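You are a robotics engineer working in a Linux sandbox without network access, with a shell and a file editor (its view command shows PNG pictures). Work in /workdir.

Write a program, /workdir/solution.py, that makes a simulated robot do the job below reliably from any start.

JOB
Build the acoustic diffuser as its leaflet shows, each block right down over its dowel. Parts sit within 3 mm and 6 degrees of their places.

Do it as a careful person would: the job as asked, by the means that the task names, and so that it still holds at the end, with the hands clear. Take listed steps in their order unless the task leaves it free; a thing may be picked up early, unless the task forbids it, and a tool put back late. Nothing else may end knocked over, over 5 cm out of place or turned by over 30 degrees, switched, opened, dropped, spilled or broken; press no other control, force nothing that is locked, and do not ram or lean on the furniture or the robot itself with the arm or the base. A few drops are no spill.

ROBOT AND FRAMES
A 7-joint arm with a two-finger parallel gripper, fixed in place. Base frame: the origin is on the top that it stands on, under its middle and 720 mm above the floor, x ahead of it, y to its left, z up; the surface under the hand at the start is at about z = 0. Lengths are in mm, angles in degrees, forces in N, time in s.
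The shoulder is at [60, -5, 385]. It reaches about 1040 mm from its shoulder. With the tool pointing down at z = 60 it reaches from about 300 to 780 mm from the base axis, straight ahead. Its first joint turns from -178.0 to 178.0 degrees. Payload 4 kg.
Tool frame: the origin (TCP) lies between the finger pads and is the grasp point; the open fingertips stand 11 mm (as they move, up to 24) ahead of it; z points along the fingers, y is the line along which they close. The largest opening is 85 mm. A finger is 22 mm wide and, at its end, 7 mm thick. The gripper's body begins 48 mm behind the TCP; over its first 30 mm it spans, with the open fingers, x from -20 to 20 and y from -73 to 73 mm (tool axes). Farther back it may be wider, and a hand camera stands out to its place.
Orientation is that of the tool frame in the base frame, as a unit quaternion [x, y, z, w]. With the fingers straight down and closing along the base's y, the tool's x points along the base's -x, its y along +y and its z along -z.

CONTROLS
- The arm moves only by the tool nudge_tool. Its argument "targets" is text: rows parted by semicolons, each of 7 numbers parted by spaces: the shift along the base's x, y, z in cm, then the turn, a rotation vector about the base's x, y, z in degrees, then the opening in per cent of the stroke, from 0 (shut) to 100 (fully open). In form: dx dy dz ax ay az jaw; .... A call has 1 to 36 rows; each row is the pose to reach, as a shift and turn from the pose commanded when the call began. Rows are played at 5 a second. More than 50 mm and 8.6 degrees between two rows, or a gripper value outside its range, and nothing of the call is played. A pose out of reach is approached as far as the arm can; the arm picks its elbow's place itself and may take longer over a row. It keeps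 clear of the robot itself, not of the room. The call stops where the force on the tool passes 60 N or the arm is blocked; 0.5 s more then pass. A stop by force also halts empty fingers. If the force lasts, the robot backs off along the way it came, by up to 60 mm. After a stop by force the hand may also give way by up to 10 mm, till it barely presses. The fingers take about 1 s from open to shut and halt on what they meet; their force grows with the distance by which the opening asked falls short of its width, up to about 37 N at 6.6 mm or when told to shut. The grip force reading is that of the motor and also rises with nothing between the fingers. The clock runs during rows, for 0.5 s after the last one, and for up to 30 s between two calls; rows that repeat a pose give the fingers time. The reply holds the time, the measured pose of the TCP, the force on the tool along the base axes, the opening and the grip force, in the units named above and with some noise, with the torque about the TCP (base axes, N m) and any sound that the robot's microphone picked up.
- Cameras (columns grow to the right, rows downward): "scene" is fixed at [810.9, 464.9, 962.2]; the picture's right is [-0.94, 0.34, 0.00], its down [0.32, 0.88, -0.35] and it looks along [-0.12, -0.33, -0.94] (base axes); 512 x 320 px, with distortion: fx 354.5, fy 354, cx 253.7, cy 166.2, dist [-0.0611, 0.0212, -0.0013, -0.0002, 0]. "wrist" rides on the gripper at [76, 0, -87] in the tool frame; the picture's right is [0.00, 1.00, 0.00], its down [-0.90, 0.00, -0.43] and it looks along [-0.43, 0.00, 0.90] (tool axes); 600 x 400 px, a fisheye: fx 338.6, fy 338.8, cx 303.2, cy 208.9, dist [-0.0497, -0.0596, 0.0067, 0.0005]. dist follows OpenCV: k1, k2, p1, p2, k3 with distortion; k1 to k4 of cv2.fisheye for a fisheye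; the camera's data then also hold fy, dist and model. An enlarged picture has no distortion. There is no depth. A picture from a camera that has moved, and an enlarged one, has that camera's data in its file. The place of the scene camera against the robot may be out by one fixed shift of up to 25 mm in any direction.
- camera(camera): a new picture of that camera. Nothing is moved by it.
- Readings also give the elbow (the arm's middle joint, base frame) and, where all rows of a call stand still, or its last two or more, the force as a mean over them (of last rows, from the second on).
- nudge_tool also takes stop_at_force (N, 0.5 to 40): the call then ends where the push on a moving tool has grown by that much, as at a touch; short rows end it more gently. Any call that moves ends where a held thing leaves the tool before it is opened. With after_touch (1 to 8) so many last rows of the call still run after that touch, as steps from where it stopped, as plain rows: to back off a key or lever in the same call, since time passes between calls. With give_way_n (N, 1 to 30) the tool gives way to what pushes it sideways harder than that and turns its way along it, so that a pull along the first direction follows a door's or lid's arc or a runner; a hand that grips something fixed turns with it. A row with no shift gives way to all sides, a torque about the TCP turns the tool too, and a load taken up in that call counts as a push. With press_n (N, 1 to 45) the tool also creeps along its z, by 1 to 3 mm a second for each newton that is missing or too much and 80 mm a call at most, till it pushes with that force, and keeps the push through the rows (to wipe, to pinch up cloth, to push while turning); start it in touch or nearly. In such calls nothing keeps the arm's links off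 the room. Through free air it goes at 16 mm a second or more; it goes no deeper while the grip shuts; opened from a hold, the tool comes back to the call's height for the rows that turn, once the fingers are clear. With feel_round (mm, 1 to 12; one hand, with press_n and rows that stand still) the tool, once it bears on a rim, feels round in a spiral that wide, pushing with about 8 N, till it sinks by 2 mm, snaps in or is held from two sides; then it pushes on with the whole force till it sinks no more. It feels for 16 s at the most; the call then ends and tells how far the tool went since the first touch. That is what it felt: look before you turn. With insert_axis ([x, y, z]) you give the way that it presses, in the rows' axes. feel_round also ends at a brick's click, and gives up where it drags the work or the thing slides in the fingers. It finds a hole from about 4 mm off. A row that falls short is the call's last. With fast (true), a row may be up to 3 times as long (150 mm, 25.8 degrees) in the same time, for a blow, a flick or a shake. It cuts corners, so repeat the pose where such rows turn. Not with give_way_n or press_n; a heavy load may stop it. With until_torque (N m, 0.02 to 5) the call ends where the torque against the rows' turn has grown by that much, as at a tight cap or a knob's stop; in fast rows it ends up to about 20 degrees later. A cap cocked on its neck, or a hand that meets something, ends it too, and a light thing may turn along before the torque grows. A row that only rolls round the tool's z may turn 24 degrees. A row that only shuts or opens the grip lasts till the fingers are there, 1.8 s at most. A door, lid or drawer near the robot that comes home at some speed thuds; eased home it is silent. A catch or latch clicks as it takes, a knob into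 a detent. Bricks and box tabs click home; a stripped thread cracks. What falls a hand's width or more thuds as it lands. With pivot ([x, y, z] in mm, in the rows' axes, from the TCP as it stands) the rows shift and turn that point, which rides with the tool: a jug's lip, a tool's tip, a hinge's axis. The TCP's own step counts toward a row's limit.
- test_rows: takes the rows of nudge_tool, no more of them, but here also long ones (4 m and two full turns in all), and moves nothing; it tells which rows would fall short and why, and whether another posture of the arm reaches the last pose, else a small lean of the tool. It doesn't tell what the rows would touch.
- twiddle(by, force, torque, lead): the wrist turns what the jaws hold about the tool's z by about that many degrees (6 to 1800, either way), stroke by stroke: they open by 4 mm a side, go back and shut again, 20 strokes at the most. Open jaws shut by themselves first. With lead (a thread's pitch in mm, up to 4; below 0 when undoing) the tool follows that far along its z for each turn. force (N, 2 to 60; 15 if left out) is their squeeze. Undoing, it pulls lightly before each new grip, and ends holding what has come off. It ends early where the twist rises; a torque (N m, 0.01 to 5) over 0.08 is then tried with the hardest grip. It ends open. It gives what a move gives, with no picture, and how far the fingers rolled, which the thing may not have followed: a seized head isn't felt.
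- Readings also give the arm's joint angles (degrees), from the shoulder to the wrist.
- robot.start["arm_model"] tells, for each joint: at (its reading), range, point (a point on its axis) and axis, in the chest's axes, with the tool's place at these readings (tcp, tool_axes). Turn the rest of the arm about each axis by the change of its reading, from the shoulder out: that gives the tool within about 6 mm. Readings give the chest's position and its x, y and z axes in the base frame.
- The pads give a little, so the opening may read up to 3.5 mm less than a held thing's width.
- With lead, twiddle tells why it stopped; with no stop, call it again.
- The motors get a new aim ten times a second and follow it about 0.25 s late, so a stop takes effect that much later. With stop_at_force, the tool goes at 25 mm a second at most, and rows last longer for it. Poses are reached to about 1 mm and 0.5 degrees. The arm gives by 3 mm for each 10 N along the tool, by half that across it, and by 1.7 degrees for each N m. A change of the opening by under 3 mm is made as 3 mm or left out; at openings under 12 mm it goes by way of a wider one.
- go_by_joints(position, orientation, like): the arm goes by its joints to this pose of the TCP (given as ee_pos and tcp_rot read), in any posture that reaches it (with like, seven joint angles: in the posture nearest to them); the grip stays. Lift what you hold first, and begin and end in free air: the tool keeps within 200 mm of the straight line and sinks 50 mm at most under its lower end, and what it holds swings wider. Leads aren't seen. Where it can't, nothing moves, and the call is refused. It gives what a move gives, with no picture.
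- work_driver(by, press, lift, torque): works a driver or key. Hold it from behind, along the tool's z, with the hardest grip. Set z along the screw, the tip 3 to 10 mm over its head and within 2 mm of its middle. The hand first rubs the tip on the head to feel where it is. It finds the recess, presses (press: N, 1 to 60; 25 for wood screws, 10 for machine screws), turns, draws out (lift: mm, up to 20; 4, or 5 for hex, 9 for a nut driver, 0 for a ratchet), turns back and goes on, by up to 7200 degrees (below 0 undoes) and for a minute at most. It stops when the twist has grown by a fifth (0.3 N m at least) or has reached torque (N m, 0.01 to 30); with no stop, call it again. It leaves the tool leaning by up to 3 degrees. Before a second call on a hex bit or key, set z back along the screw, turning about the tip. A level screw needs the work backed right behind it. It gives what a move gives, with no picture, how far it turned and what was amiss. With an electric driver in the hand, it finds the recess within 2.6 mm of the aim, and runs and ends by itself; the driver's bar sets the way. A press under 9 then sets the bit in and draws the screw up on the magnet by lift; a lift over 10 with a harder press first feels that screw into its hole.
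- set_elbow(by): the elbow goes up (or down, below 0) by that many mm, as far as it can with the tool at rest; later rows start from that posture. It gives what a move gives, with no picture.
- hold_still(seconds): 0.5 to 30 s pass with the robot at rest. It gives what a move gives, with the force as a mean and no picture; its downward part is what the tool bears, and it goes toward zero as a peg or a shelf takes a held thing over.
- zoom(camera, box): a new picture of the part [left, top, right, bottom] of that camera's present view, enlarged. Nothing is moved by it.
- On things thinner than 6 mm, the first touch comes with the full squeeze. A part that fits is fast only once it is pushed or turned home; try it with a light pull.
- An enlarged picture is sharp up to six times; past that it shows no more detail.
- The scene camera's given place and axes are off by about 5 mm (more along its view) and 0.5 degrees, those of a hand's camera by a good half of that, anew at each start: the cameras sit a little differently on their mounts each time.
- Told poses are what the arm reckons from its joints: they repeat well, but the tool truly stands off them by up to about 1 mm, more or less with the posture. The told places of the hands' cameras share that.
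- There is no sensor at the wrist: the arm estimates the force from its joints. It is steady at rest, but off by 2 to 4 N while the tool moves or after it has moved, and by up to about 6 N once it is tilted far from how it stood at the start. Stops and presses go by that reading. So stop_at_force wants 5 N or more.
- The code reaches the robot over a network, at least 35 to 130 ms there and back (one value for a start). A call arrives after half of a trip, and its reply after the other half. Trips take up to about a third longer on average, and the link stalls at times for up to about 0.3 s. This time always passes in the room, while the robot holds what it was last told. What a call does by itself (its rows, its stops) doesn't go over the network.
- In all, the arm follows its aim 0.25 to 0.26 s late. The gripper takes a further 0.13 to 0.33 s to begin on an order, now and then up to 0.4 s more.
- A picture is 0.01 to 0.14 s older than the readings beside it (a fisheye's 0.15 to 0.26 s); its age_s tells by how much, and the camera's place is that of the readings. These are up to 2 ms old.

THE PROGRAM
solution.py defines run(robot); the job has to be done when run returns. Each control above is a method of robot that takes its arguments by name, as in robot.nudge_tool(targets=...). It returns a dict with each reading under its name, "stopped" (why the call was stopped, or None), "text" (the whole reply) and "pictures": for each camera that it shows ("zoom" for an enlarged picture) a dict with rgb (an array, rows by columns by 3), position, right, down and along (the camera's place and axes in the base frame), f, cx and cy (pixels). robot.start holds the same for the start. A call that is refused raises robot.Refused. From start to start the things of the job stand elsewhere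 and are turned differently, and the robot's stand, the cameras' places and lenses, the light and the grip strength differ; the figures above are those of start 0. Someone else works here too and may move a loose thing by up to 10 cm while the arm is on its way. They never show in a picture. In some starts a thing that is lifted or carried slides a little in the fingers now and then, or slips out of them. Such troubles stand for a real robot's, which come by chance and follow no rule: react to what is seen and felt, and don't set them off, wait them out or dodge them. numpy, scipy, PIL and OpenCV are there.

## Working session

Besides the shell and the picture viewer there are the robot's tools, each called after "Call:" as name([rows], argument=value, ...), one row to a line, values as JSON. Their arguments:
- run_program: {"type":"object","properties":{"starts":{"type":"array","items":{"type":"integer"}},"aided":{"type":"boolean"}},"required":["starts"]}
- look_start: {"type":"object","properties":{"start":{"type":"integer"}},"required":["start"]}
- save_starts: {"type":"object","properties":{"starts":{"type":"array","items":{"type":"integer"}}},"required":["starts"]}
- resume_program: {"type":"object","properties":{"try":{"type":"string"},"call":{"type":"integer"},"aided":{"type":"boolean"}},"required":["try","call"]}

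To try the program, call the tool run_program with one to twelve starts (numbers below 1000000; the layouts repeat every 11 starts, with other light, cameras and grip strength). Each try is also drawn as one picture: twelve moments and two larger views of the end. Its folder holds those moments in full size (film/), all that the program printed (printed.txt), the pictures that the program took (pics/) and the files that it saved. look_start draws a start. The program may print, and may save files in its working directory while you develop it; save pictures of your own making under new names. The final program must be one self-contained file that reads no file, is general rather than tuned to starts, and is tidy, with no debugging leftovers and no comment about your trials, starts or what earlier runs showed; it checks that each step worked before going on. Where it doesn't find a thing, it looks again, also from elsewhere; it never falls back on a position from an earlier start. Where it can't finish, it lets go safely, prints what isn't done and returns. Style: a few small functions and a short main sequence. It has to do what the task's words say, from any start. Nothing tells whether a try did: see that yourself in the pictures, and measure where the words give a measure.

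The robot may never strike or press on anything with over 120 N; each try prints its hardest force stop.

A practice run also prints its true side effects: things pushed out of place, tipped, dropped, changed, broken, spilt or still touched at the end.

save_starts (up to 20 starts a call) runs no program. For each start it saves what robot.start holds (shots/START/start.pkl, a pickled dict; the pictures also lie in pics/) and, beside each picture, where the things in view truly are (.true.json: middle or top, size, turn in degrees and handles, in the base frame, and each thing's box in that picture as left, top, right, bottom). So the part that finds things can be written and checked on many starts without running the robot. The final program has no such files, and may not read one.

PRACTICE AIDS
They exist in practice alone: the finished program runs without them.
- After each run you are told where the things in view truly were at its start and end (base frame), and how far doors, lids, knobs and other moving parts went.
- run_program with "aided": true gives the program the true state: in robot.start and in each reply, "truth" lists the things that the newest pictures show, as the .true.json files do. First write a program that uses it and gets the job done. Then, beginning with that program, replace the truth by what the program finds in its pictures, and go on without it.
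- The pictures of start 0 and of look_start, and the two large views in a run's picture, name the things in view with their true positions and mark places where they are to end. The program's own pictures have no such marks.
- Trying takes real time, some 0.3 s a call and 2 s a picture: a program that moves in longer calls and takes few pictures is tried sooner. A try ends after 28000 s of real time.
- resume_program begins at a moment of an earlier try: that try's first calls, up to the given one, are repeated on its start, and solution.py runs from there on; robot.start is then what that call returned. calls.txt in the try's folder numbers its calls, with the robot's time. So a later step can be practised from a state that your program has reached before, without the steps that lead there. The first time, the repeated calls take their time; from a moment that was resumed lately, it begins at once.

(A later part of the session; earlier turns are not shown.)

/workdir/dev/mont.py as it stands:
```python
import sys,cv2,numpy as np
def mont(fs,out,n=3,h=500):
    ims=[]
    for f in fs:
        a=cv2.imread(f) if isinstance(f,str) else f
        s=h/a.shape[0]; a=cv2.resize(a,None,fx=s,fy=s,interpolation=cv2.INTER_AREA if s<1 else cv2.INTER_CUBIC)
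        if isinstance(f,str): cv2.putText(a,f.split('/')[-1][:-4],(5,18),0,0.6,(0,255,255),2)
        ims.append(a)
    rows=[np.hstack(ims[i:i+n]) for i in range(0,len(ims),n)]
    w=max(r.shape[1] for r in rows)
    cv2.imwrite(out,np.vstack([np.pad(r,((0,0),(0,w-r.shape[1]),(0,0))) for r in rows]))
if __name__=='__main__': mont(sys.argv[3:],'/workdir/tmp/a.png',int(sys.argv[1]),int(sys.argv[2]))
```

```bash
cd /workdir && cat src/b_vision.py
```

```text
# ---------------------------------------------------------------- pictures

class Picture:
    """An enlarged (pinhole) picture, with the parts of the hand that stand in its view."""

    def __init__(self, data, mount=np.eye(4), hand=np.empty((0, 4, 4))):
        self.rgb = np.float32(data["rgb"])
        self.focus, self.centre = data["f"], np.array([data["cx"], data["cy"]])
        axes = Rotation.from_matrix(np.column_stack([data["right"], data["down"], data["along"]]))
        self.told = pose(data["position"], axes.as_matrix())
        self.pose, self.hand = self.told @ mount, hand

    @property
    def eye(self):
        return self.pose[:3, 3]

    def project(self, points):
        local = (points - self.eye) @ self.pose[:3, :3]
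        return self.centre + self.focus * local[..., :2] / np.maximum(local[..., 2:], 1e-3)

    def rays(self, pixels):
        return np.insert((pixels - self.centre) / self.focus, 2, 1, axis=-1) @ self.pose[:3, :3].T

    def shows(self, points, boxes):
        pixels = self.project(points)
        inside = ((pixels > 3) & (pixels < np.array(self.rgb.shape[1::-1]) - 4)).all(-1)
        return inside & ~hidden(points, self.eye, np.concatenate([self.hand, boxes]))

    def read(self, layer, points):
        """A layer's values where the points are seen; 0 outside the picture."""
        pixels = np.rint(self.project(points)).clip(-1, layer.shape[1::-1]).astype(int) + 1
        padded = cv2.copyMakeBorder(layer, 1, 1, 1, 1, cv2.BORDER_CONSTANT, value=0)
        return padded[pixels[..., 1], pixels[..., 0]]

    @cached_property
    def smooth(self):
        return cv2.GaussianBlur(self.rgb, (0, 0), 0.7)

    @cached_property
    def slopes(self):
        """The products xx, xy and yy of the colour gradient, levelled so that faint edges count too."""
        dx, dy = (cv2.Sobel(self.smooth, -1, *order) / 8 for order in ((1, 0), (0, 1)))
        products = np.dstack([(dx * dx).sum(2), (dx * dy).sum(2), (dy * dy).sum(2)])
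        return products / (products[..., :1] + products[..., 2:] + 60)

    @cached_property
    def colours(self):
        """Masks of the kit's colours, judged against the picture's own greys."""
        log = np.log(self.smooth + 4)
        red, yellow, light = log[..., 0] - log[..., 1], log[..., 1] - log[..., 2], log.mean(2)
        grey = (np.abs(red - 0.05) < 0.13) & (np.abs(yellow - 0.08) < 0.16) & (light > np.log(60))
        red, yellow, light = (layer - np.median(layer[grey] if grey.any() else layer) for layer in (red, yellow, light))
        glaring = (self.smooth[..., 0] > 245) & (yellow > 0.15) & (red < 0.3)
        wood = ((red > 0.07) & (yellow > 0.16) & (yellow > 1.45 * red) & (red < 0.4)) | glaring
        warm = (red > 0.12) & ~wood
        orange = warm & (red > 0.3) & (yellow + 0.45 * light > 0.3)
        label = warm & (red > 0.25) & (yellow < 0.45 * red)
        masks = {"short": wood, "low": red < -0.3, "medium": orange, "label": label,
                 "tall": warm & ~orange & ~label & (light < -0.05),
                 "grey": (np.abs(red) < 0.1) & (np.abs(yellow) < 0.17) & (light > -1)}
        masks["block"] = np.any([masks[kind] for kind in HEIGHTS], axis=0)
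        return {name: np.float32(mask) for name, mask in masks.items()}


# ---------------------------------------------------------------- fitting

def outline(thing, picture, others):
    """The thing's edge samples that face the camera: points, normals in the picture, weights, and which are seen."""
    places, ways, face_a, face_b, rounding = np.split(thing.edges, (3, 6, 9, 12), axis=1)
    eye = apply(np.linalg.inv(thing.pose), picture.eye)
    sight = unit(eye - places)
    facing = np.array([(face_a * sight).sum(1), (face_b * sight).sum(1)])
    crease = facing.min(0) > 0
    sideways = unit(np.cross(ways, sight))
    sideways *= np.sign((sideways * (face_a + face_b)).sum(1, keepdims=True))
    bulge = np.where(crease[:, None], unit(face_a + face_b), sideways)
    front = (facing.max(0) > 0.02) & ~hidden(places, eye, grown(thing.solids, -0.5))
    points = apply(thing.pose, (places + rounding * (bulge - face_a - face_b))[front])
    along = unit(picture.project(points + 0.1 * ways[front] @ thing.pose[:3, :3].T) - picture.project(points))
    weights = np.where(crease & (rounding[:, 0] > 0), 0.4, 1.0)[front]
    seen = picture.shows(points, grown(boxes_of(others), -0.3))
    return points[seen], along[seen][:, ::-1] * (1, -1), weights[seen], seen


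def nearest_edges(picture, pixels, normals, reach):
    """How far along its normal each pixel lies from a colour edge, and whether there is one."""
    steps = span(reach + 1, 0.5)
    lines = pixels[:, None] + steps[:, None] * normals[:, None]
    beside = normals[:, None, ::-1] * (1, -1)
    profile = sum(cv2.remap(picture.smooth, np.float32(lines + shift * beside), None, cv2.INTER_CUBIC,
                            borderMode=cv2.BORDER_REPLICATE) for shift in (-2, -1, 0, 1, 2)) / 5
    slope = np.linalg.norm(profile[:, 2:] - profile[:, :-2], axis=2)
    before, here, after = slope[:, :-2], slope[:, 1:-1], slope[:, 2:]
    merit = np.where((here > before) & (here >= after), here * np.exp(-(steps[2:-2] / reach) ** 2), 0)
    best = np.arange(len(pixels)), merit.argmax(1)
    fraction = 0.25 * (before[best] - after[best]) / (before[best] - 2 * here[best] + after[best] - 1e-9)
    return steps[2:-2][best[1]] + fraction.clip(-0.5, 0.5), merit[best] > 3


def search(thing, picture, others, turns, shifts, step):
    """Move the thing by the turn and the shift (own axes) that lay its edges best on the picture's."""
    scale = picture.focus / np.linalg.norm(thing.middle - picture.eye)
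    slopes = cv2.GaussianBlur(picture.slopes, (0, 0), max(0.5, 0.4 * step * scale))
    offsets = shifts @ thing.pose[:3, :3].T
    found = [(0.0, thing.pose)]
    for turn in turns:
        trial = thing.at(thing.pose @ turn)
        points, normals, _, _ = outline(trial, picture, others)
        nx, ny = normals.T
        across = np.column_stack([nx * nx - 0.3 * ny * ny, 2.6 * nx * ny, ny * ny - 0.3 * nx * nx])
        merits = (picture.read(slopes, points + offsets[:, None]) * across).sum((1, 2)) / np.sqrt(len(points) + 10)
        found.append((merits.max(), pose(offsets[merits.argmax()]) @ trial.pose))
    thing.pose = max(found, key=lambda entry: entry[0])[1]


def refine(thing, picture, others, slack):
    """Fit the thing's pose to the picture's edges; gives the shares of its edges that match and that are seen."""
    guess, stiffness = thing.pose, 1 / np.square(slack)
    for reach in (5, 4, 3, 2.5, 2.5):
        points, normals, weights, seen = outline(thing, picture, others)
        if len(points) < 12:
            return 0.0, 0.0
        pixels = picture.project(points)
        offsets, found = nearest_edges(picture, pixels, normals, reach)
        size = (points - picture.eye) @ picture.pose[:3, 2] / picture.focus
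        tilt = ((pixels - picture.centre) * normals).sum(1) / picture.focus
        pull = np.column_stack([normals, -tilt]) @ picture.pose[:3, :3].T @ thing.pose[:3, :3]
        slopes = np.hstack([pull, np.radians(np.cross(apply(np.linalg.inv(thing.pose), points), pull))])
        drift = np.linalg.inv(guess) @ thing.pose
        drift, change = np.r_[drift[:3, 3], turn_of(drift)], np.zeros(6)
        for softness in (reach / 2, reach / 4, reach / 5):
            misfit = offsets - slopes @ change / size
            trust = found * weights / (0.2 + 0.1 * size ** 2) / (1 + (misfit / softness) ** 2) ** 2
            change = np.linalg.solve((slopes.T * trust) @ slopes + np.diag(stiffness),
                                     (slopes.T * trust) @ (offsets * size) - stiffness * drift)
        thing.pose = thing.pose @ pose(change[:3], change[3:])
    return np.mean(found & (np.abs(misfit) < 0.7 + 0.2 / size)), seen.mean()


def settle(thing, picture, others, reach, angle, step=1.5, slack=ON_TABLE):
    """Fit a thing that stands within reach and angle of its pose."""
    radius = np.linalg.norm(thing.solids[0, :2, :2])
    turns = [spin(turn) for turn in span(angle, angle / np.ceil(np.radians(angle) * radius / step / 1.5))]
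    search(thing, picture, others, turns, lattice(span(reach, step), span(reach, step), [0]), step)
    return refine(thing, picture, others, slack)


def fit_held(block, grip, picture, others):
    """Fit a block that may have slid or swung between the pads; gives the share of its edges that match."""
    pads, fits = grip @ pose((0, 0, 15)), []
    for angles, reach, step, bonus in (([0], 2.5, 0.5, 1.08), (span(12, 2), 10, 1.0, 1.0)):
        trial = block.at(block.pose)
        turns = [pads @ pose(turn=(0, angle, 0)) @ np.linalg.inv(pads) for angle in angles]
        search(trial, picture, others, turns, lattice(span(reach, step), span(2, step), span(reach, step)), step)
        match = refine(trial, picture, others, IN_HAND)[0]
        fits.append((bonus * match * len(outline(trial, picture, others)[0]), match, trial.pose))
        if match > 0.92:
            break
    _, match, block.pose = max(fits, key=lambda entry: entry[0])
    return match


def colour_match(block, picture, others):
    """How far the block's faces show its colour, and its surroundings do not."""
    solid = block.boxes[0]
    faces = apply(solid, np.vstack([np.roll(lattice(span(0.6, 0.6), span(0.6, 0.6), (-1, 1)), axis, 1)
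                                    for axis in range(3)]))
    faces = faces[picture.shows(faces, grown(boxes_of([block, *others]), -0.5))]
    around = corners(grown(block.boxes, 5))
    around = around[picture.shows(around, boxes_of([block, *others]))]
    mask = picture.colours[block.kind]
    inside = picture.read(mask, faces).sum() / max(len(faces), 4)
    return inside - 0.5 * picture.read(mask, around).sum() / max(len(around), 2)


# ---------------------------------------------------------------- finding

def ground(centre, reach, step):
    """A grid of points on the table, as rows by columns by 3."""
    x, y = np.meshgrid(span(reach, step) + centre[0], span(reach, step) + centre[1])
    return np.dstack([x, y, np.zeros_like(x)])


def stencil(points, weights, step):
    """A filter kernel that sums a ground map at the given points."""
    cells = np.rint(points[:, :2] / step).astype(int)
    reach = np.abs(cells).max()
    kernel = np.zeros((2 * reach + 1, 2 * reach + 1), np.float32)
    np.add.at(kernel, (cells[:, 1] + reach, cells[:, 0] + reach), weights)
    return kernel


def guess_board(picture, centre, reach):
    """The pose, up to a half turn, of the best board-sized patch of wood on the grey table, and its merit."""
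    step = 4.0
    grid, colours = ground(centre, reach + 150, step), picture.colours
    solid = np.minimum(*(picture.read(colours["block"] + colours["label"], grid + z * UP) for z in (2, FLOOR)))
    wood = picture.read(colours["short"], grid + RIM * UP)
    points = lattice(span(112, step), span(100, step), [0])
    beyond = (np.abs(points[:, :2]) - (92.5, 81)).max(1)
    inner, rim, outer = beyond < 0, (beyond < 0) & (beyond > -24), beyond > 2
    found = []
    for angle in range(0, 180, 4):
        turned = apply(spin(angle), points)
        merit = cv2.filter2D(solid, -1, stencil(turned, 0.5 * inner / inner.sum() - outer / outer.sum(), step))
        merit += cv2.filter2D(wood, -1, stencil(turned, 0.5 * rim / rim.sum(), step))
        found.append((merit.max(), pose(grid.reshape(-1, 3)[merit.argmax()], (0, 0, angle))))
    return max(found, key=lambda entry: entry[0])


def find_board(board, picture, others, centre):
    """The pose of the board within some 250 mm of the centre, or None."""
    guess = guess_board(picture, centre, 150)[1]
    trials = [board.at(guess @ spin(flip)) for flip in (0, 180)]
    match, seen, trial = max(((*settle(trial, picture, others, 12, 6, 2.0), trial) for trial in trials),
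                             key=lambda entry: entry[0])
    return trial.pose if match > 0.75 and seen > 0.35 else None


def guess_blocks(picture, kind, centre):
    """Places where an upright block of this kind would fill its colour's patch."""
    grid, height = ground(centre, 540, 3.0), HEIGHTS[kind]
    filled = np.min([picture.read(picture.colours[name], grid + z * UP)
                     for name, z in (("block", 3), (kind, 0.6 * height), (kind, height - 1))], axis=0)
    merit = cv2.GaussianBlur(filled, (0, 0), 3.5) - 0.6 * cv2.blur(filled, (35, 35))
    peaks = (merit == cv2.dilate(merit, np.ones((9, 9)))) & (merit > 0.42)
    return grid[peaks][np.argsort(-merit[peaks])][:12]


def block_merit(block, picture, others, reach, angle):
    """Fit a block; gives how well the picture bears it out (0 to 1), or None if too little of it is seen."""
    match, seen = settle(block, picture, others, reach, angle)
    return min(match, colour_match(block, picture, others)) if seen > 0.5 else None


def plan_points(cells, x=(0,), y=(0,)):
    """Points of the plan's cells in the leaflet's frame."""
    return apply(PLAN, np.array([cell_centre(cell) + offset for cell in cells for offset in lattice(x, y, [0])]))


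def find_leaflet(picture, others):
    """The leaflet, found by laying its plan over the picture's colours with each teal patch as each cell, or None."""
    colours = picture.colours
    labels, count = ndimage.label(cv2.erode(colours["low"], np.ones((3, 3))))
    if not count:
        return None
    patches = np.array(ndimage.center_of_mass(labels > 0, labels, range(1, count + 1)))[:, ::-1]
    rays, cells = picture.rays(patches)[:40], plan_points(CELLS)
    spots = picture.eye + rays[:, None] * ((cells[:, 2] - picture.eye[2]) / rays[:, 2:])[..., None]
    frame = apply(PLAN, np.vstack([lattice((-85, 85), span(70, 35), [0]), lattice(span(40, 40), (-58, 74), [0])]))
    margin = apply(PLAN, np.vstack([lattice((-102, 102), span(70, 35), [0]), lattice(span(60, 30), [-90], [0])]))
    found = []
    for angle in range(0, 360, 3):
        origins = (spots - apply(spin(angle), cells)).reshape(-1, 1, 3)
        merit = sum(picture.read(colours[name], origins + apply(spin(angle), points)).mean(1)
                    for name, points in (("short", frame), ("grey", margin)))
        merit += sum(picture.read(colours[kind], origins + apply(spin(angle), cells)).sum(1).clip(0, 3) / 6
                     for kind in HEIGHTS)
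        merit *= (picture.eye - origins[:, 0]) @ towards(angle - 90) > 0
        found.append((merit.max(), pose(origins[merit.argmax(), 0], (0, 0, angle))))
    leaflet = Thing("leaflet", max(found, key=lambda entry: entry[0])[1])
    match, seen = settle(leaflet, picture, others, 16, 9, 2.0)
    return leaflet if match > 0.75 and seen > 0.45 else None


def plan_votes(leaflet, picture, others):
    """For each cell of the plan and each kind of block, the share of the cell seen in that kind's colour."""
    points = apply(leaflet.pose, plan_points(CELLS, span(10, 10), span(10, 10)))
    seen = picture.shows(points, grown(boxes_of(others), 3))
    return np.array([(picture.read(picture.colours[kind], points) * seen).reshape(len(CELLS), -1).mean(1)
                     for kind in HEIGHTS]).T


def fit_mount(sightings):
    """The hand camera's true pose in its told one that makes views of the board agree, and their misfit."""
    points = corners(SHAPES["board"][0][:1])
    seen = [apply(np.linalg.inv(picture.pose) @ board.pose, points) for picture, board in sightings]
    first = sightings[0][1].pose

    def misfits(x):
        mount, board = pose(x[:3], x[3:6]), pose((first[0, 3] + x[6], first[1, 3] + x[7], x[8]), x[9:])
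        placed = apply(board @ spin(bearing(first[:, 0])), points)
        errors = [apply(picture.told @ mount, local) - placed for (picture, _), local in zip(sightings, seen)]
        return np.r_[np.ravel(errors) / 1.5, x / (4, 4, 4, 0.5, 0.5, 0.5, 100, 100, 0.3, 0.1, 0.1, 100)]

    fit = least_squares(misfits, np.zeros(12), loss="soft_l1")
    return pose(fit.x[:3], fit.x[3:6]), 1.5 * np.abs(fit.fun[:-12]).max()
```

```bash
cd /workdir && cat src/c_arm.py src/d_bench.py src/e_plan.py
```

```text
# ---------------------------------------------------------------- the arm

def tool_pose(position, heading, lean):
    """The fingers point down, leaning towards the heading, which is also the camera's side."""
    return pose(position) @ spin(heading) @ pose(turn=(0, -lean, 0)) @ pose(turn=(180, 0, 0))


def stance(tool):
    """A tool pose's heading and lean."""
    heading = bearing(tool[:3, 1]) + 90
    return heading, np.degrees(np.arctan2(tool[:3, 2] @ towards(heading), -tool[2, 2]))


def azimuth(position):
    return bearing(position[:2] - SHOULDER[:2])


def roll(tool):
    """The heading as seen from the shoulder; the last joint stands at about this angle."""
    return wrap(stance(tool)[0] - azimuth(tool[:3, 3]))


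def wrist_and_elbow(tool):
    wrist = tool[:3, 3] - HAND * tool[:3, 2]
    line, length = unit(wrist - SHOULDER), np.linalg.norm(wrist - SHOULDER)
    along = min((UPPER_ARM ** 2 - FOREARM ** 2 + length ** 2) / (2 * length), UPPER_ARM)
    return wrist, SHOULDER + along * line + np.sqrt(UPPER_ARM ** 2 - along ** 2) * unit(UP - line[2] * line)


def reach_margin(tool):
    """About how many mm the pose lies within the arm's easy reach."""
    wrist, elbow = wrist_and_elbow(tool)
    stretch = np.linalg.norm(wrist - SHOULDER)
    bend = np.degrees(np.arccos(unit(wrist - elbow) @ tool[:3, 2]))
    return min(722 - stretch, stretch - 280, 4 * (112 - bend))


def within_reach(tool):
    """The pose, drawn towards the middle of the arm's range as far as is needed."""
    outward = towards(azimuth(tool[:3, 3]))
    sign = np.sign(480 - (wrist_and_elbow(tool)[0] - SHOULDER) @ outward)
    for _ in range(80):
        if reach_margin(tool) > 0:
            break
        tool = pose(5 * sign * outward) @ tool
    return tool


def arm_boxes(tool, opening):
    wrist, elbow = wrist_and_elbow(tool)
    way = unit(elbow - wrist)
    side = unit(np.cross(way, UP + 1e-3))
    forearm = pose(wrist, np.column_stack([side, np.cross(way, side), way])) @ box((-50, -50, 0), (50, 50, FOREARM))
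    return np.concatenate([tool @ finger_boxes(opening), tool @ WRIST_BOXES, [forearm]])


def straight(start, end, step):
    """Poses along a straight line, at most one step and one row's turn apart."""
    shift, turn = end[:3, 3] - start[:3, 3], turn_of(end @ np.linalg.inv(start))
    count = int(max(np.linalg.norm(shift) / step, np.linalg.norm(turn) / 8)) + 1
    return [pose(start[:3, 3] + t * shift, pose(turn=t * turn)[:3, :3] @ start[:3, :3])
            for t in np.arange(1, count + 1) / count]


def swing(start, end, last_joint):
    """Poses on an arc round the base, along which the last joint unwinds and the arm stays within reach."""
    a, b = (np.array([azimuth(tool[:3, 3]), roll(tool), stance(tool)[1],
                      np.linalg.norm(tool[:2, 3] - SHOULDER[:2]), tool[2, 3]]) for tool in (start, end))
    a[1] = last_joint + wrap(a[1] - last_joint)
    around, rolled, leant, out, up = b - a
    count = int(max(np.hypot(around + rolled, leant) / 7, np.linalg.norm([14 * around, out, up]) / 35)) + 1
    return [within_reach(tool_pose(SHOULDER * (1, 1, 0) + out * towards(around) + up * UP, around + rolled, leant))
            for around, rolled, leant, out, up in np.linspace(a, b, count + 1)[1:]]


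class Arm:
    """The robot's controls, in terms of poses in the base frame."""

    def __init__(self, robot):
        self.robot, self.lens = robot, robot.start["pictures"]["wrist"]
        self.jaw, self.aim, self.mount = robot.start["opening"], None, np.eye(4)
        self.take(robot.start)
        self.camera = np.linalg.inv(self.pose) @ Picture(self.lens).told

    def take(self, reply):
        """Note a reply's readings. The aim is kept within the play that the arm leaves around it."""
        self.pose = pose(reply["ee_pos"], Rotation.from_quat(reply["tcp_rot"]).as_matrix())
        self.opening, self.force, self.stopped = reply["opening"], np.array(reply["force"]), reply["stopped"]
        self.last_joint, self.elbow = reply["joint angles"][6], np.array(reply["elbow"])
        aim = self.pose if self.aim is None else self.aim
        turn = pose(turn=turn_of(aim @ np.linalg.inv(self.pose)).clip(-0.35, 0.35))
        self.aim = pose(self.pose[:3, 3] + (aim - self.pose)[:3, 3].clip(-0.8, 0.8), (turn @ self.pose)[:3, :3])

    def follow(self, poses, **options):
        """Play the poses as rows; tells whether the last one was reached without a stop."""
        for first in range(0, len(poses), 36):
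            batch = poses[first:first + 36]
            rows = [[*(row - self.aim)[:3, 3] / 10, *turn_of(row @ np.linalg.inv(self.aim)), min(self.jaw / 0.85, 100)]
                    for row in batch]
            reply = self.robot.nudge_tool(targets="; ".join(" ".join(f"{v:.4f}" for v in row) for row in rows), **options)
            self.aim = batch[-1]
            self.take(reply)
            if self.stopped or np.linalg.norm((batch[-1] - self.pose)[:3, 3]) > 8:
                return False
        return True

    def glide(self, *targets, step=40.0, **options):
        """Go through the targets on straight lines and come to rest."""
        legs = [straight(start, end, step) for start, end in zip([self.aim, *targets], targets)]
        return self.follow([*itertools.chain(*legs), targets[-1]], **options)

    def grip(self, opening):
        self.jaw = opening
        self.follow([self.aim])

    def look(self, points=None):
        """An enlarged picture from the hand camera that takes in the points, or else all that it can."""
        wide = lattice((-9, 9), (-9, 9), [1])
        local = unit(wide if points is None else apply(np.linalg.inv(self.pose @ self.camera), points))
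        pixels = (self.lens["cx"], self.lens["cy"]) + self.lens["f"] * np.arccos(local[:, 2:]) * unit(local[:, :2])
        rows, columns = self.lens["rgb"].shape[:2]
        limits = np.array([(columns - rows) / 2, 0]), np.array([(columns + rows) / 2, rows])
        low, high = (pixels.min(0) - 8).clip(limits[0], limits[1] - 100), pixels.max(0) + 8
        high = high.clip(low + 100, limits[1])
        data = self.robot.zoom(camera="wrist", box=[int(v) for v in (*low, *high)])["pictures"]["zoom"]
        return Picture(data, self.mount, grown(self.pose @ finger_boxes(self.opening), 1.5))


# ---------------------------------------------------------------- what stands where

class Bench:
    """What is known of the things on the table, kept up to date from the hand camera's pictures."""

    def __init__(self, board):
        self.board, self.board_found = board, True
        self.leaflet = self.held = None
        self.loose, self.placed, self.homes = [], {}, []
        self.votes = np.zeros((len(CELLS), len(HEIGHTS)))

    def besides(self, *things):
        known = (self.board if self.board_found else None, self.leaflet, self.held, *self.loose)
        return [thing for thing in known if thing and thing not in things]

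    def obstacles(self, *things):
        return np.concatenate([boxes_of(self.besides(self.held, *things)), TABLE])

    def plan(self):
        """The kind of block for each cell, or None while the leaflet's plan is in doubt."""
        second, first = np.sort(self.votes)[:, -2:].T
        kinds = [list(HEIGHTS)[index] for index in self.votes.argmax(1)]
        sure = (first > 2 * second + 0.5).all() and all(kinds.count(kind) == 3 for kind in HEIGHTS)
        return dict(zip(CELLS, kinds)) if sure else None

    def lacks(self, kind):
        return [*self.placed.values(), *(thing.kind for thing in self.besides())].count(kind) < 3

    def complete(self):
        return self.board_found and self.leaflet and self.plan() and not any(map(self.lacks, HEIGHTS))

    def seat(self, cell):
        return self.board.pose @ pose(cell_centre(cell))

    def track_board(self, picture):
        """Follow the board; tells whether this picture gives its pose."""
        others = self.besides(self.board)
        trial = self.board.at(self.board.pose)
        match, seen = settle(trial, picture, others, 4, 2, 1.0)
        if match > 0.6 and seen > 0.2:
            place = trial.pose
        elif self.board_found and seen <= 0.2:
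            return False
        else:
            place = find_board(self.board, picture, others, self.board.middle)
        self.board_found = place is not None
        if self.board_found:
            self.board.pose = place
        return self.board_found

    def track_leaflet(self, picture):
        others = self.besides(self.leaflet)
        if self.leaflet:
            match, seen = settle(self.leaflet.at(self.leaflet.pose), picture, others, 4, 2, 2.0)
            if match < 0.5 and seen > 0.3:
                self.leaflet = None
        self.leaflet = self.leaflet or find_leaflet(picture, others)
        if self.leaflet and not self.plan():
            self.votes += plan_votes(self.leaflet, picture, others)

    def track_blocks(self, picture):
        """Follow the loose blocks and forget those that are gone; gives the ones that were measured."""
        measured = []
        for block in list(self.loose):
            others = self.besides(block)
            for reach, angle, needed in ((5, 6, 0.6), (21, 45, 0.7)):
                trial = block.at(block.pose)
                merit = block_merit(trial, picture, others, reach, angle)
                if merit is None:
                    break
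                if merit > needed:
                    block.pose = trial.pose
                    measured.append(block)
                    break
            else:
                if colour_match(block, picture, others) < 0.45:
                    self.loose.remove(block)
        return measured

    def find_blocks(self, picture, kind):
        for spot in guess_blocks(picture, kind, self.board.middle):
            block, others = Thing(kind, pose(spot)), self.besides()
            if self.lacks(kind) and gap(block.boxes, boxes_of(others)) > -15:
                merit = block_merit(block, picture, others, 12, 45)
                if merit is not None and merit > 0.7 and gap(block.boxes, boxes_of(others)) > -4:
                    self.loose.append(block)
                    self.homes.append(block.pose[:3, 3] * (1, 1, 0))

    def observe(self, picture):
        """Bring everything up to date; gives the loose blocks that were measured anew."""
        self.track_leaflet(picture)
        self.track_board(picture)
        measured = self.track_blocks(picture)
        for kind in filter(self.lacks, HEIGHTS):
            self.find_blocks(picture, kind)
        return measured

    def free_spots(self, block):
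        """The roomiest places, handy for the arm, among and between those where blocks have stood."""
        spots = [(a + b) / 2 for a, b in itertools.combinations_with_replacement(self.homes, 2)]
        obstacles, column = boxes_of(self.besides(block)), box((-20, -20, 0), (20, 20, 100))
        merits = [min(gap(pose(spot) @ column[None], obstacles), 80) - 0.15 * abs(np.linalg.norm(spot) - 550)
                  for spot in spots]
        return [spots[index] for index in np.argsort(merits)[::-1][:4]]


# ---------------------------------------------------------------- planning

def grasp(kind, lean):
    """The tool's pose in a block's frame, closing along its y, with the fingertips under 20 mm deep."""
    anchor = HEIGHTS[kind] - 12 if abs(lean) <= 90 else 12
    deeper = max(0, 7.5 - 11 * abs(np.sin(np.radians(lean))))
    return tool_pose(anchor * UP, 0, lean) @ pose((0, 0, deeper - fingertip(SIDE)))


def comfort(tool, opening, obstacles):
    """How well the arm can come straight down to the pose; minus infinity if it cannot."""
    column, lean = [raised(tool, z) for z in (0, 20, 45, 80, 130)], stance(tool)[1]
    if abs(tool[2, 1]) > 0.2 or not -50 < lean < 65 or abs(roll(tool)) > 150 or min(map(reach_margin, column)) < 0:
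        return -np.inf
    room = gap(np.concatenate([arm_boxes(place, opening) for place in column]), obstacles)
    return -np.inf if room < 1.5 else -40 / min(room, 25) - 0.1 * abs(lean) - 0.01 * abs(roll(tool))


def best_turn(place, grip, opening, obstacles):
    """Of a block's four like poses, the one that is easiest on the arm, after that ease."""
    turned = [place @ spin(angle) for angle in range(0, 360, 90)]
    return max(((comfort(twin @ grip, opening, obstacles), twin) for twin in turned), key=lambda entry: entry[0])


def best_move(bench, blocks, goals, leans):
    """The block, turned to suit, the grasp and the goal's index that make the easiest move, or None."""
    moves = []
    for block, lean in itertools.product(blocks, leans):
        grip, obstacles = grasp(block.kind, lean), bench.obstacles(block)
        ease, place = best_turn(block.pose, grip, PICK_OPENING, obstacles)
        if np.isfinite(ease):
            moves += [(ease + best_turn(goal, grip, RELEASE_OPENING, obstacles)[0], block, place, grip, index)
                      for index, goal in enumerate(goals)]
    ease, block, place, grip, index = max(moves, key=lambda entry: entry[0], default=(-np.inf, *[None] * 4))
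    if not np.isfinite(ease):
        return None
    block.pose = place
    return block, grip, index


def route(arm, goal, load, obstacles):
    """Up, round the base and down to the goal, at the lowest height that clears everything."""
    def solids(tool):
        return np.concatenate([arm_boxes(tool, arm.opening), tool @ load])

    for height in range(int(CARRY), 400, 40):
        start, end = (within_reach(raised(tool, max(0, height - corners(solids(tool))[:, 2].min())))
                      for tool in (arm.aim, goal))
        arc = swing(start, end, arm.last_joint)
        if all(gap(solids(tool), obstacles) > 15 for tool in arc):
            return [start, *arc, goal]
    raise Trouble("no free way for the arm")
```

```bash
cd /workdir && cat src/f_skills.py src/g_main.py; cat dev/log1.py
```

```text
# ---------------------------------------------------------------- working

def vantages(centre, side):
    """Poses that look down on a place with the hand turned three ways, then from all round it."""
    spots = [(centre, turn * side) for turn in (100, 0, -100)]
    spots += [(centre + reach * towards(azimuth(centre) + side * around), side * turn)
              for reach, shift in ((230, 0), (330, 45))
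              for around, turn in ((-90 + shift, -45), (180 + shift, 0), (90 + shift, 45), (shift, 0))]
    return [within_reach(tool_pose(spot * (1, 1, 0) + LOOKOUT * UP, azimuth(spot) + turn, 28)) for spot, turn in spots]


def sight_board(arm, centre):
    """Look down on a place from three sides; gives the wide pictures and the close sightings of the board."""
    pictures, sightings, board = [], [], Thing("board", pose())
    for index in range(3):
        side = np.sign(arm.last_joint) if index == 0 else side
        if not arm.glide(*swing(arm.aim, vantages(centre, side)[index], arm.last_joint)):
            raise Trouble("the arm was stopped on its way to look")
        pictures.append(arm.look())
        place = find_board(board, pictures[-1], [], centre)
        if place is not None:
            board, centre = board.at(place), place[:3, 3]
            picture = arm.look(corners(grown(board.boxes, 15)))
            if min(refine(board, picture, [], FREE)[0] for _ in range(2)) > 0.7:
                sightings.append((picture, board))
    return pictures, sightings


def first_look(robot, arm):
    """Find the board, true up the hand camera on it, and note what else those pictures show."""
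    scene = Picture(robot.zoom(camera="scene", box=[0, 0, *robot.start["pictures"]["scene"]["rgb"].shape[1::-1]])
                    ["pictures"]["zoom"])
    centres = [guess_board(scene, (500, 0), 650)[1][:3, 3]] + [600 * towards(angle) for angle in (0, 35, -35, 70, -70)]
    arm.grip(85)
    arm.glide(raised(arm.aim, max(0, LOOKOUT - arm.aim[2, 3])))
    for _ in range(8):
        pictures, sightings = sight_board(arm, centres[0])
        if len(sightings) == 3:
            mount, misfit = fit_mount(sightings)
            if misfit < 3:
                break
        centres = [sightings[-1][1].middle, *centres[1:]] if sightings else centres[1:] + centres[:1]
    else:
        raise Trouble("the board was not found")
    arm.mount, board = mount, sightings[-1][1]
    bench = Bench(board.at(pose(board.pose[:3, 3] * (1, 1, 0), (0, 0, bearing(board.pose[:, 0])))))
    for picture in pictures:
        picture.pose = picture.told @ mount
        bench.track_leaflet(picture)
    for picture in pictures:
        bench.observe(picture)
    return bench


class Builder:
    """The arm's skills, each of which checks its own outcome."""

    def __init__(self, arm, bench):
        self.arm, self.bench, self.grip = arm, bench, None

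    def carried(self):
        """The held block, at the pose where the hand now has it."""
        self.bench.held.pose = self.arm.pose @ np.linalg.inv(self.grip)
        return self.bench.held

    def move(self, *targets, **options):
        """Glide through the targets; tells whether that ended without a stop. Notes a block that slips out."""
        arrived = self.arm.glide(*targets, **options)
        if self.bench.held and self.arm.opening < SIDE - 6:
            self.bench.held = None
            raise Trouble("the block slipped out of the fingers")
        return arrived

    def travel(self, goal):
        load = np.linalg.inv(self.grip) @ self.bench.held.solids if self.bench.held else np.empty((0, 4, 4))
        if not self.move(*route(self.arm, goal, load, self.bench.obstacles())):
            raise Trouble("the arm was stopped on its way")

    def lower(self, by):
        """Go straight down, slowly and by feel; tells whether the way was free."""
        return self.move(raised(self.arm.aim, -by), step=2.0, stop_at_force=9)

    def look(self, points=None):
        if self.bench.held:
            self.carried()
        return self.arm.look(points)

    def survey(self):
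        """Look from one place after another until everything is accounted for."""
        for vantage in vantages(self.bench.board.middle, np.sign(self.arm.last_joint)):
            if self.bench.complete():
                return
            if not self.bench.held and self.arm.jaw < 85:
                self.move(within_reach(raised(self.arm.aim, max(0, LOOKOUT - self.arm.aim[2, 3]))))
                self.arm.grip(85)
            self.travel(vantage)
            self.bench.observe(self.look())
        if not (self.bench.board_found and self.bench.leaflet and self.bench.plan()):
            raise Trouble("the board or the leaflet's plan was not found")

    def pick(self, block, grip):
        """Take a block, after checking from close by that it and its neighbours stand as planned."""
        arm, bench = self.arm, self.bench
        known, planned = len(bench.besides()), block.pose
        self.travel(raised(planned @ grip, 110))
        arm.jaw = PICK_OPENING
        for height in (45, 0):
            measured = bench.observe(self.look(block.middle + lattice((-110, 110), (-110, 110), [0])))
            tool = block.pose @ grip
            if (block not in measured or len(bench.besides()) < known or apart(block.pose, planned) > 12
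                    or not np.isfinite(comfort(tool, PICK_OPENING, bench.obstacles(block)))):
                raise Trouble("things no longer stand as planned")
            self.move(raised(tool, height or 28))
        if not self.lower(arm.aim[2, 3] - tool[2, 3]):
            self.move(raised(arm.aim, 60))
            raise Trouble("the fingers met something")
        arm.grip(0)
        bench.loose.remove(block)
        if abs(arm.opening - SIDE) > 3.5:
            self.release()
            raise Trouble("the grasp missed")
        bench.held, self.grip = block, grip
        self.measure_hold(self.look(corners(grown(block.boxes, 15))))

    def measure_hold(self, picture):
        """Find how the block sits in the fingers, also after it has slid."""
        block = self.carried()
        if fit_held(block, self.grip, picture, self.bench.besides(block)) < 0.6:
            raise Trouble("the block's seat in the fingers is unclear")
        self.grip = np.linalg.inv(block.pose) @ self.arm.pose

    def align(self, place):
        """Bring the held block to a pose, making up for the arm's coarse steps."""
        self.move(place @ self.grip)
        for _ in range(3):
            error = (place - self.carried().pose)[:3, 3] * (1, 1, 0)
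            if np.abs(error).max() < 0.5:
                break
            self.move(pose(error) @ self.arm.aim)

    def release(self):
        self.bench.held = None
        self.arm.grip(max(RELEASE_OPENING, self.arm.opening + 8))
        self.move(raised(self.arm.aim, 45))

    def hover(self, cell):
        """Carry the held block over its cell, wherever the board is now; gives its goal in the board's frame."""
        bench = self.bench
        for _ in range(4):
            ease, goal = best_turn(bench.seat(cell), self.grip, RELEASE_OPENING, bench.obstacles())
            if not np.isfinite(ease):
                raise Trouble("the cell cannot be reached with this grasp")
            local = np.linalg.inv(bench.board.pose) @ goal
            self.travel(raised(goal, HEIGHTS[bench.held.kind] + 25) @ self.grip)
            if self.sight(local):
                return local
            self.survey()
        raise Trouble("the board cannot be measured")

    def sight(self, local):
        """Measure the held block and the board in one picture; tells whether the board is about where it was."""
        board = self.bench.board
        picture, expected = self.look(corners(grown(board.boxes, 5))), board.pose @ local
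        self.measure_hold(picture)
        return self.bench.track_board(picture) and np.abs(board.pose @ local - expected).max() < 12

    def insert(self, cell):
        """Bring the held block right down over the cell's dowel and let go of it."""
        bench, kind, local = self.bench, self.bench.held.kind, self.hover(cell)
        over_dowel = DOWEL_TOP - FLOOR + 5
        height = max([over_dowel] + [HEIGHTS[other] + 5 for near, other in bench.placed.items()
                                     if np.abs(np.subtract(near, cell)).max() == 1])
        self.move(bench.board.pose @ raised(local, height) @ self.grip)
        misses = 0
        while misses < 12 and self.sight(local):
            dither = 0.7 * np.sqrt(max(misses - 1, 0)) * towards(137 * misses)
            self.align(bench.board.pose @ local @ pose(dither + height * UP))
            free = self.lower(height - (over_dowel if height > over_dowel + 5 else -4))
            height = self.carried().pose[2, 3] - bench.seat(cell)[2, 3]
            if height < 2.5:
                self.release()
                bench.placed[cell] = kind
                return bench.board.attach(kind, cell_centre(cell))
            if not free:
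                misses, height = misses + 1, height + 4
                self.move(raised(self.arm.pose, 4))
        self.move(raised(self.arm.aim, 100))
        raise Trouble("the block does not go over its dowel")

    def parking(self, block):
        """Upright poses for a block at the free spots."""
        return [pose(spot, (0, 0, azimuth(spot) + turn)) for spot in self.bench.free_spots(block) for turn in (0, 45)]

    def set_down(self):
        """Stand the held block on a free spot of the table."""
        bench, block = self.bench, self.bench.held
        ease, goal = max((best_turn(place, self.grip, RELEASE_OPENING, bench.obstacles())
                          for place in self.parking(block)), key=lambda entry: entry[0])
        if not np.isfinite(ease):
            raise Trouble("there is no free spot for the block")
        self.travel(raised(goal, 110) @ self.grip)
        self.measure_hold(self.look(corners(grown(self.carried().boxes, 15))))
        bench.observe(self.look())
        if not bench.board_found or gap(block.at(goal).boxes, boxes_of(bench.besides(block))) < 10:
            raise Trouble("the spot is no longer free")
        self.move(raised(goal, 8) @ self.grip)
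        self.lower(14)
        bench.loose.append(block.at(goal))
        self.release()

    def make_way(self, wanted):
        """Move a wanted block to a handier spot or, if none can be grasped, their nearest neighbour."""
        bench = self.bench
        for block in sorted(bench.loose, key=lambda block: min(apart(block.pose, other.pose) for other in wanted)):
            move = best_move(bench, [block], self.parking(block), LEANS)
            if move:
                self.pick(*move[:2])
                return self.set_down()
        raise Trouble("no block can be grasped")

    def advance(self, kind):
        """Take the next step towards setting one more block of this kind."""
        bench = self.bench
        self.survey()
        if bench.held:
            return self.set_down()
        cells = [cell for cell, wanted in bench.plan().items() if wanted == kind and cell not in bench.placed]
        blocks = [block for block in bench.loose if block.kind == kind]
        if not blocks:
            raise Trouble(f"no {kind} block is to be seen")
        move = best_move(bench, blocks, [bench.seat(cell) for cell in cells], LEANS)
        if not move:
            return self.make_way(blocks)
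        self.pick(*move[:2])
        self.insert(cells[move[2]])


# ---------------------------------------------------------------- the job

def build_step(builder, kind):
    """Set the three blocks of one of the leaflet's steps."""
    reason = None
    for _ in range(16):
        if list(builder.bench.placed.values()).count(kind) == 3:
            return
        try:
            builder.advance(kind)
        except Trouble as trouble:
            reason = trouble
    raise Trouble(f"the {kind} blocks are not all set: {reason}")


def run(robot):
    arm = Arm(robot)
    builder = Builder(arm, first_look(robot, arm))
    for kind in HEIGHTS:
        build_step(builder, kind)
    builder.travel(vantages(builder.bench.board.middle, 1)[1])

# ======== development logging ========
import sys, pickle, time, traceback
np.set_printoptions(precision=2,suppress=True,linewidth=200)
_run=run; STATE={}; REC=[]
def P6(m): return np.r_[m[:3,3],turn_of(m)]
def PT(t): return f"{t.kind}({t.pose[0,3]:.1f},{t.pose[1,3]:.1f},{t.pose[2,3]:.1f}/{bearing(t.pose[:,0]):.1f})"
class Spy:
    def __init__(s,r): s.r=r; s.start=r.start; s.Refused=r.Refused; s.n=0; s.t=0; s.truth=None
    def __getattr__(s,k):
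        def f(**kw):
            rep=getattr(s.r,k)(**kw); s.n+=1; s.t=rep.get('time',s.t); s.truth=rep.get('truth',s.truth)
            if rep.get('stopped') and 'as much as was asked' not in rep['stopped']: print(f"    [{s.n} {s.t:.0f}s] STOP {rep['stopped'][:60]} pos {rep['ee_pos']} F {rep['force']} open {rep['opening']}")
            for line in rep['text'].split('\n'):
                if 'sound' in line.lower() or 'heard' in line.lower(): print(f"    [{s.n}]",line)
            return rep
        return f
def wrapm(cls,name,before=None,after=None):
    f=getattr(cls,name)
    def g(self,*a,**k):
        c=before(self,*a,**k) if before else None
        try: r=f(self,*a,**k)
        except Trouble as e:
            if not getattr(e,'said',0): print(f"[{STATE['spy'].n}] TROUBLE in {name}: {e}"); e.said=1
            raise
        if after: after(self,c,r,*a,**k)
        return r
    setattr(cls,name,g)
N=lambda: f"[{STATE['spy'].n} {STATE['spy'].t:.0f}s]"
SAID=set()
def _look(self,c,r,*a,**k):
    b=self.bench
    for t in STATE['spy'].truth or []:
        if 'block' in t['name'] and t.get('tilt',0)>3 and not b.held:
            key=str((t['name'],t['centre'],t['yaw'],t['tilt']))
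            if key not in SAID: SAID.add(key); print('    TRUE tilted',t)
    REC.append(dict(n=STATE['spy'].n,tool=self.arm.pose.copy(),opening=self.arm.opening,mount=self.arm.mount,grip=self.grip,held=b.held and (b.held.kind,b.held.pose),
        board=b.board.pose,placed=dict(b.placed),loose=[(t.kind,t.pose) for t in b.loose],leaflet=b.leaflet and b.leaflet.pose,truth=STATE['spy'].truth))
wrapm(Builder,'look',after=_look)
wrapm(Builder,'pick',before=lambda s,b,g:print(N(),'PICK',PT(b),'lean %.0f roll %.0f'%(stance(b.pose@g)[1],roll(b.pose@g))))
wrapm(Builder,'insert',before=lambda s,c:print(N(),'INSERT',c),after=lambda s,c,r,cell:print(N(),'PLACED',cell))
wrapm(Builder,'set_down',before=lambda s:print(N(),'SET_DOWN'))
wrapm(Builder,'advance'); wrapm(Builder,'travel'); wrapm(Builder,'hover')
wrapm(Builder,'survey',before=lambda s:None if s.bench.complete() else print(N(),'SURVEY',s.bench.board_found,bool(s.bench.leaflet),bool(s.bench.plan()),[k for k in HEIGHTS if s.bench.lacks(k)]))
wrapm(Builder,'measure_hold',before=lambda s,p:s.grip,after=lambda s,c,r,p:print('   ',N(),'hold change',P6(c@np.linalg.inv(s.grip)),'m',STATE['last']))
wrapm(Builder,'align',after=lambda s,c,r,pl:print('   ',N(),'align err',P6(np.linalg.inv(pl)@s.carried().pose)))
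wrapm(Builder,'lower',after=lambda s,c,r,by:print('   ',N(),'lower %.1f'%by,r,'z %.1f'%(s.carried().pose[2,3] if s.bench.held else s.arm.pose[2,3]),'F',s.arm.force))
wrapm(Bench,'track_board',before=lambda s,p:s.board.pose,after=lambda s,c,r,p:(s.held or not s.board_found or apart(c,s.board.pose)>3) and print('   ',N(),'board',r,P6(np.linalg.inv(c)@s.board.pose),'m',STATE['last']))
def _obs(s,c,r,p):
    gone=[PT(t.at(q)) for t,q in c if t not in s.loose]; new=[PT(t) for t in s.loose if t not in [x for x,_ in c]]
    mv=[PT(t)+' by %.0f'%apart(q,t.pose) for t,q in c if t in s.loose and apart(q,t.pose)>5]
    if gone or new or mv: print('   ',N(),'gone',gone,'new',new,'moved',mv)
wrapm(Bench,'observe',before=lambda s,p:[(t,t.pose) for t in s.loose],after=_obs)
_refine=refine
def refine(*a):
    r=_refine(*a); STATE['last']=np.array(r); return r
def run(robot):
    out=sys.stdout; sys.stdout=open('log.txt','w'); STATE['spy']=Spy(robot); t0=time.process_time()
    try: _run(STATE['spy'])
    except Exception: traceback.print_exc(file=sys.stdout)
    print('END cpu %.0f'%(time.process_time()-t0)); sys.stdout.flush(); pickle.dump(REC,open('rec.pkl','wb')); sys.stdout=out
```

```bash
cd /workdir && ls runs | tail -20; ls runs/013_start14; cat dev/ev.py dev/show.py; nproc; free -g
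```

```text
010_start2
010_start3
010_start4
010_start5
010_start6
010_start7
010_start8
010_start9
011_start7
012_start7
013_start11
013_start12
013_start13
013_start14
013_start15
013_start16
013_start17
013_start19
013_start20
013_start21
calls.txt
film
film.png
log.txt
pics
printed.txt
rec.pkl
solution.py
import sys; sys.path.insert(0,'/workdir/dev')
from core import *
import core, pio, pickle, glob, time
np.set_printoptions(precision=2,suppress=True,linewidth=170)
def survey_pics(run,mount=np.eye(4)):
    fs=sorted(glob.glob(f'/workdir/runs/{run}/pics/*zoom.png'))
    rec=pickle.load(open(f'/workdir/runs/{run}/rec.pkl','rb'))
    scene=Picture(pio.load(fs[0]))
    out=[]
    for f,r in zip(fs[1:],rec):
        p=Picture(pio.load(f),mount,grown(r['tool']@finger_boxes(r['opening']),1.5)); p.name=r['name']; p.file=f; p.tool=r['tool']
        out.append(p)
    return scene,out
KIND={30:'short',55:'low',80:'medium',105:'tall'}
def true_things(s):
    out=[]
    for t in pio.truth(s):
        k='board' if 'board' in t['name'] else 'leaflet' if 'leaflet' in t['name'] else KIND[t['size'][2]] if 'block' in t['name'] else None
        if k is None: continue
        th=Thing(k,pose((*t['centre'][:2],0),(0,0,t['yaw'])))
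        if not any(o.kind==k and apart(o.pose,th.pose)<4 for o in out): out.append(th)
    if s%11==10: out.append(Thing('leaflet',pose((808,34,0),(0,0,-135))))
    return out
def draw(p,things,scale=1.5,others=True):
    im=cv2.resize(np.uint8(p.rgb[...,::-1]),None,fx=scale,fy=scale,interpolation=cv2.INTER_CUBIC)
    for t in things:
        pts=outline(t,p,[o for o in things if o is not t] if others else [])[0]
        for u in (p.project(pts)+0.5)*scale-0.5:
            cv2.circle(im,(int(u[0]*16),int(u[1]*16)),14,(0,255,0),-1,cv2.LINE_AA,4)
    return im
def calibrated(s,run='010'):
    scene,P=survey_pics(f'{run}_start{s}')
    tb=[t for t in true_things(s) if t.kind=='board'][0]
    sight=[]
    for p in P:
        if p.name=='wide': continue
        b=Thing('board',tb.pose.copy()); settle(b,p,[],10,3,2.0); refine(b,p,[],FREE); refine(b,p,[],FREE); sight.append((p,b))
    M,res=fit_mount(sight)
    for p,b in sight: b.pose=p.told@M@np.linalg.inv(p.pose)@b.pose
    for p in P: p.pose=p.told@M
    return scene,P,sight
def recs(run):
    R=pickle.load(open(f'/workdir/runs/{run}/rec.pkl','rb'))
    fs=sorted(glob.glob(f'/workdir/runs/{run}/pics/*zoom.png'))
    for r,f in zip(R[::-1],fs[::-1]): r['file']=f
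    return {r['n']:r for r in R}
def state(r):
    p=Picture(pio.load(r['file']),r['mount'],grown(r['tool']@finger_boxes(r['opening']),1.5))
    b=Bench(Thing('board',r['board'])); b.leaflet=None if r['leaflet'] is None else Thing('leaflet',r['leaflet'])
    b.loose=[Thing(k,q) for k,q in r['loose']]; b.placed=dict(r['placed'])
    for c,k in b.placed.items(): b.board.attach(k,cell_centre(c))
    b.held=r['held'] and Thing(*r['held'])
    return p,b
import sys; sys.path.insert(0,'/workdir/dev')
from ev import *
from mont import mont
run=sys.argv[1]; R=recs(run); ims=[]
raw='raw' in sys.argv
for n in [int(a) for a in sys.argv[2:] if a.isdigit()]:
    p,b=state(R[n]); im=draw(p,[] if raw else b.besides(),1.0); cv2.putText(im,str(n),(5,22),0,0.8,(0,255,255),2); ims.append(im)
mont(ims,'/workdir/tmp/a.png',3 if len(ims)!=4 else 2,600 if len(ims)<=3 else 500)
2
               total        used        free      shared  buff/cache   available
Mem:               3           0           3           0           0           3
Swap:              0           0           0
```

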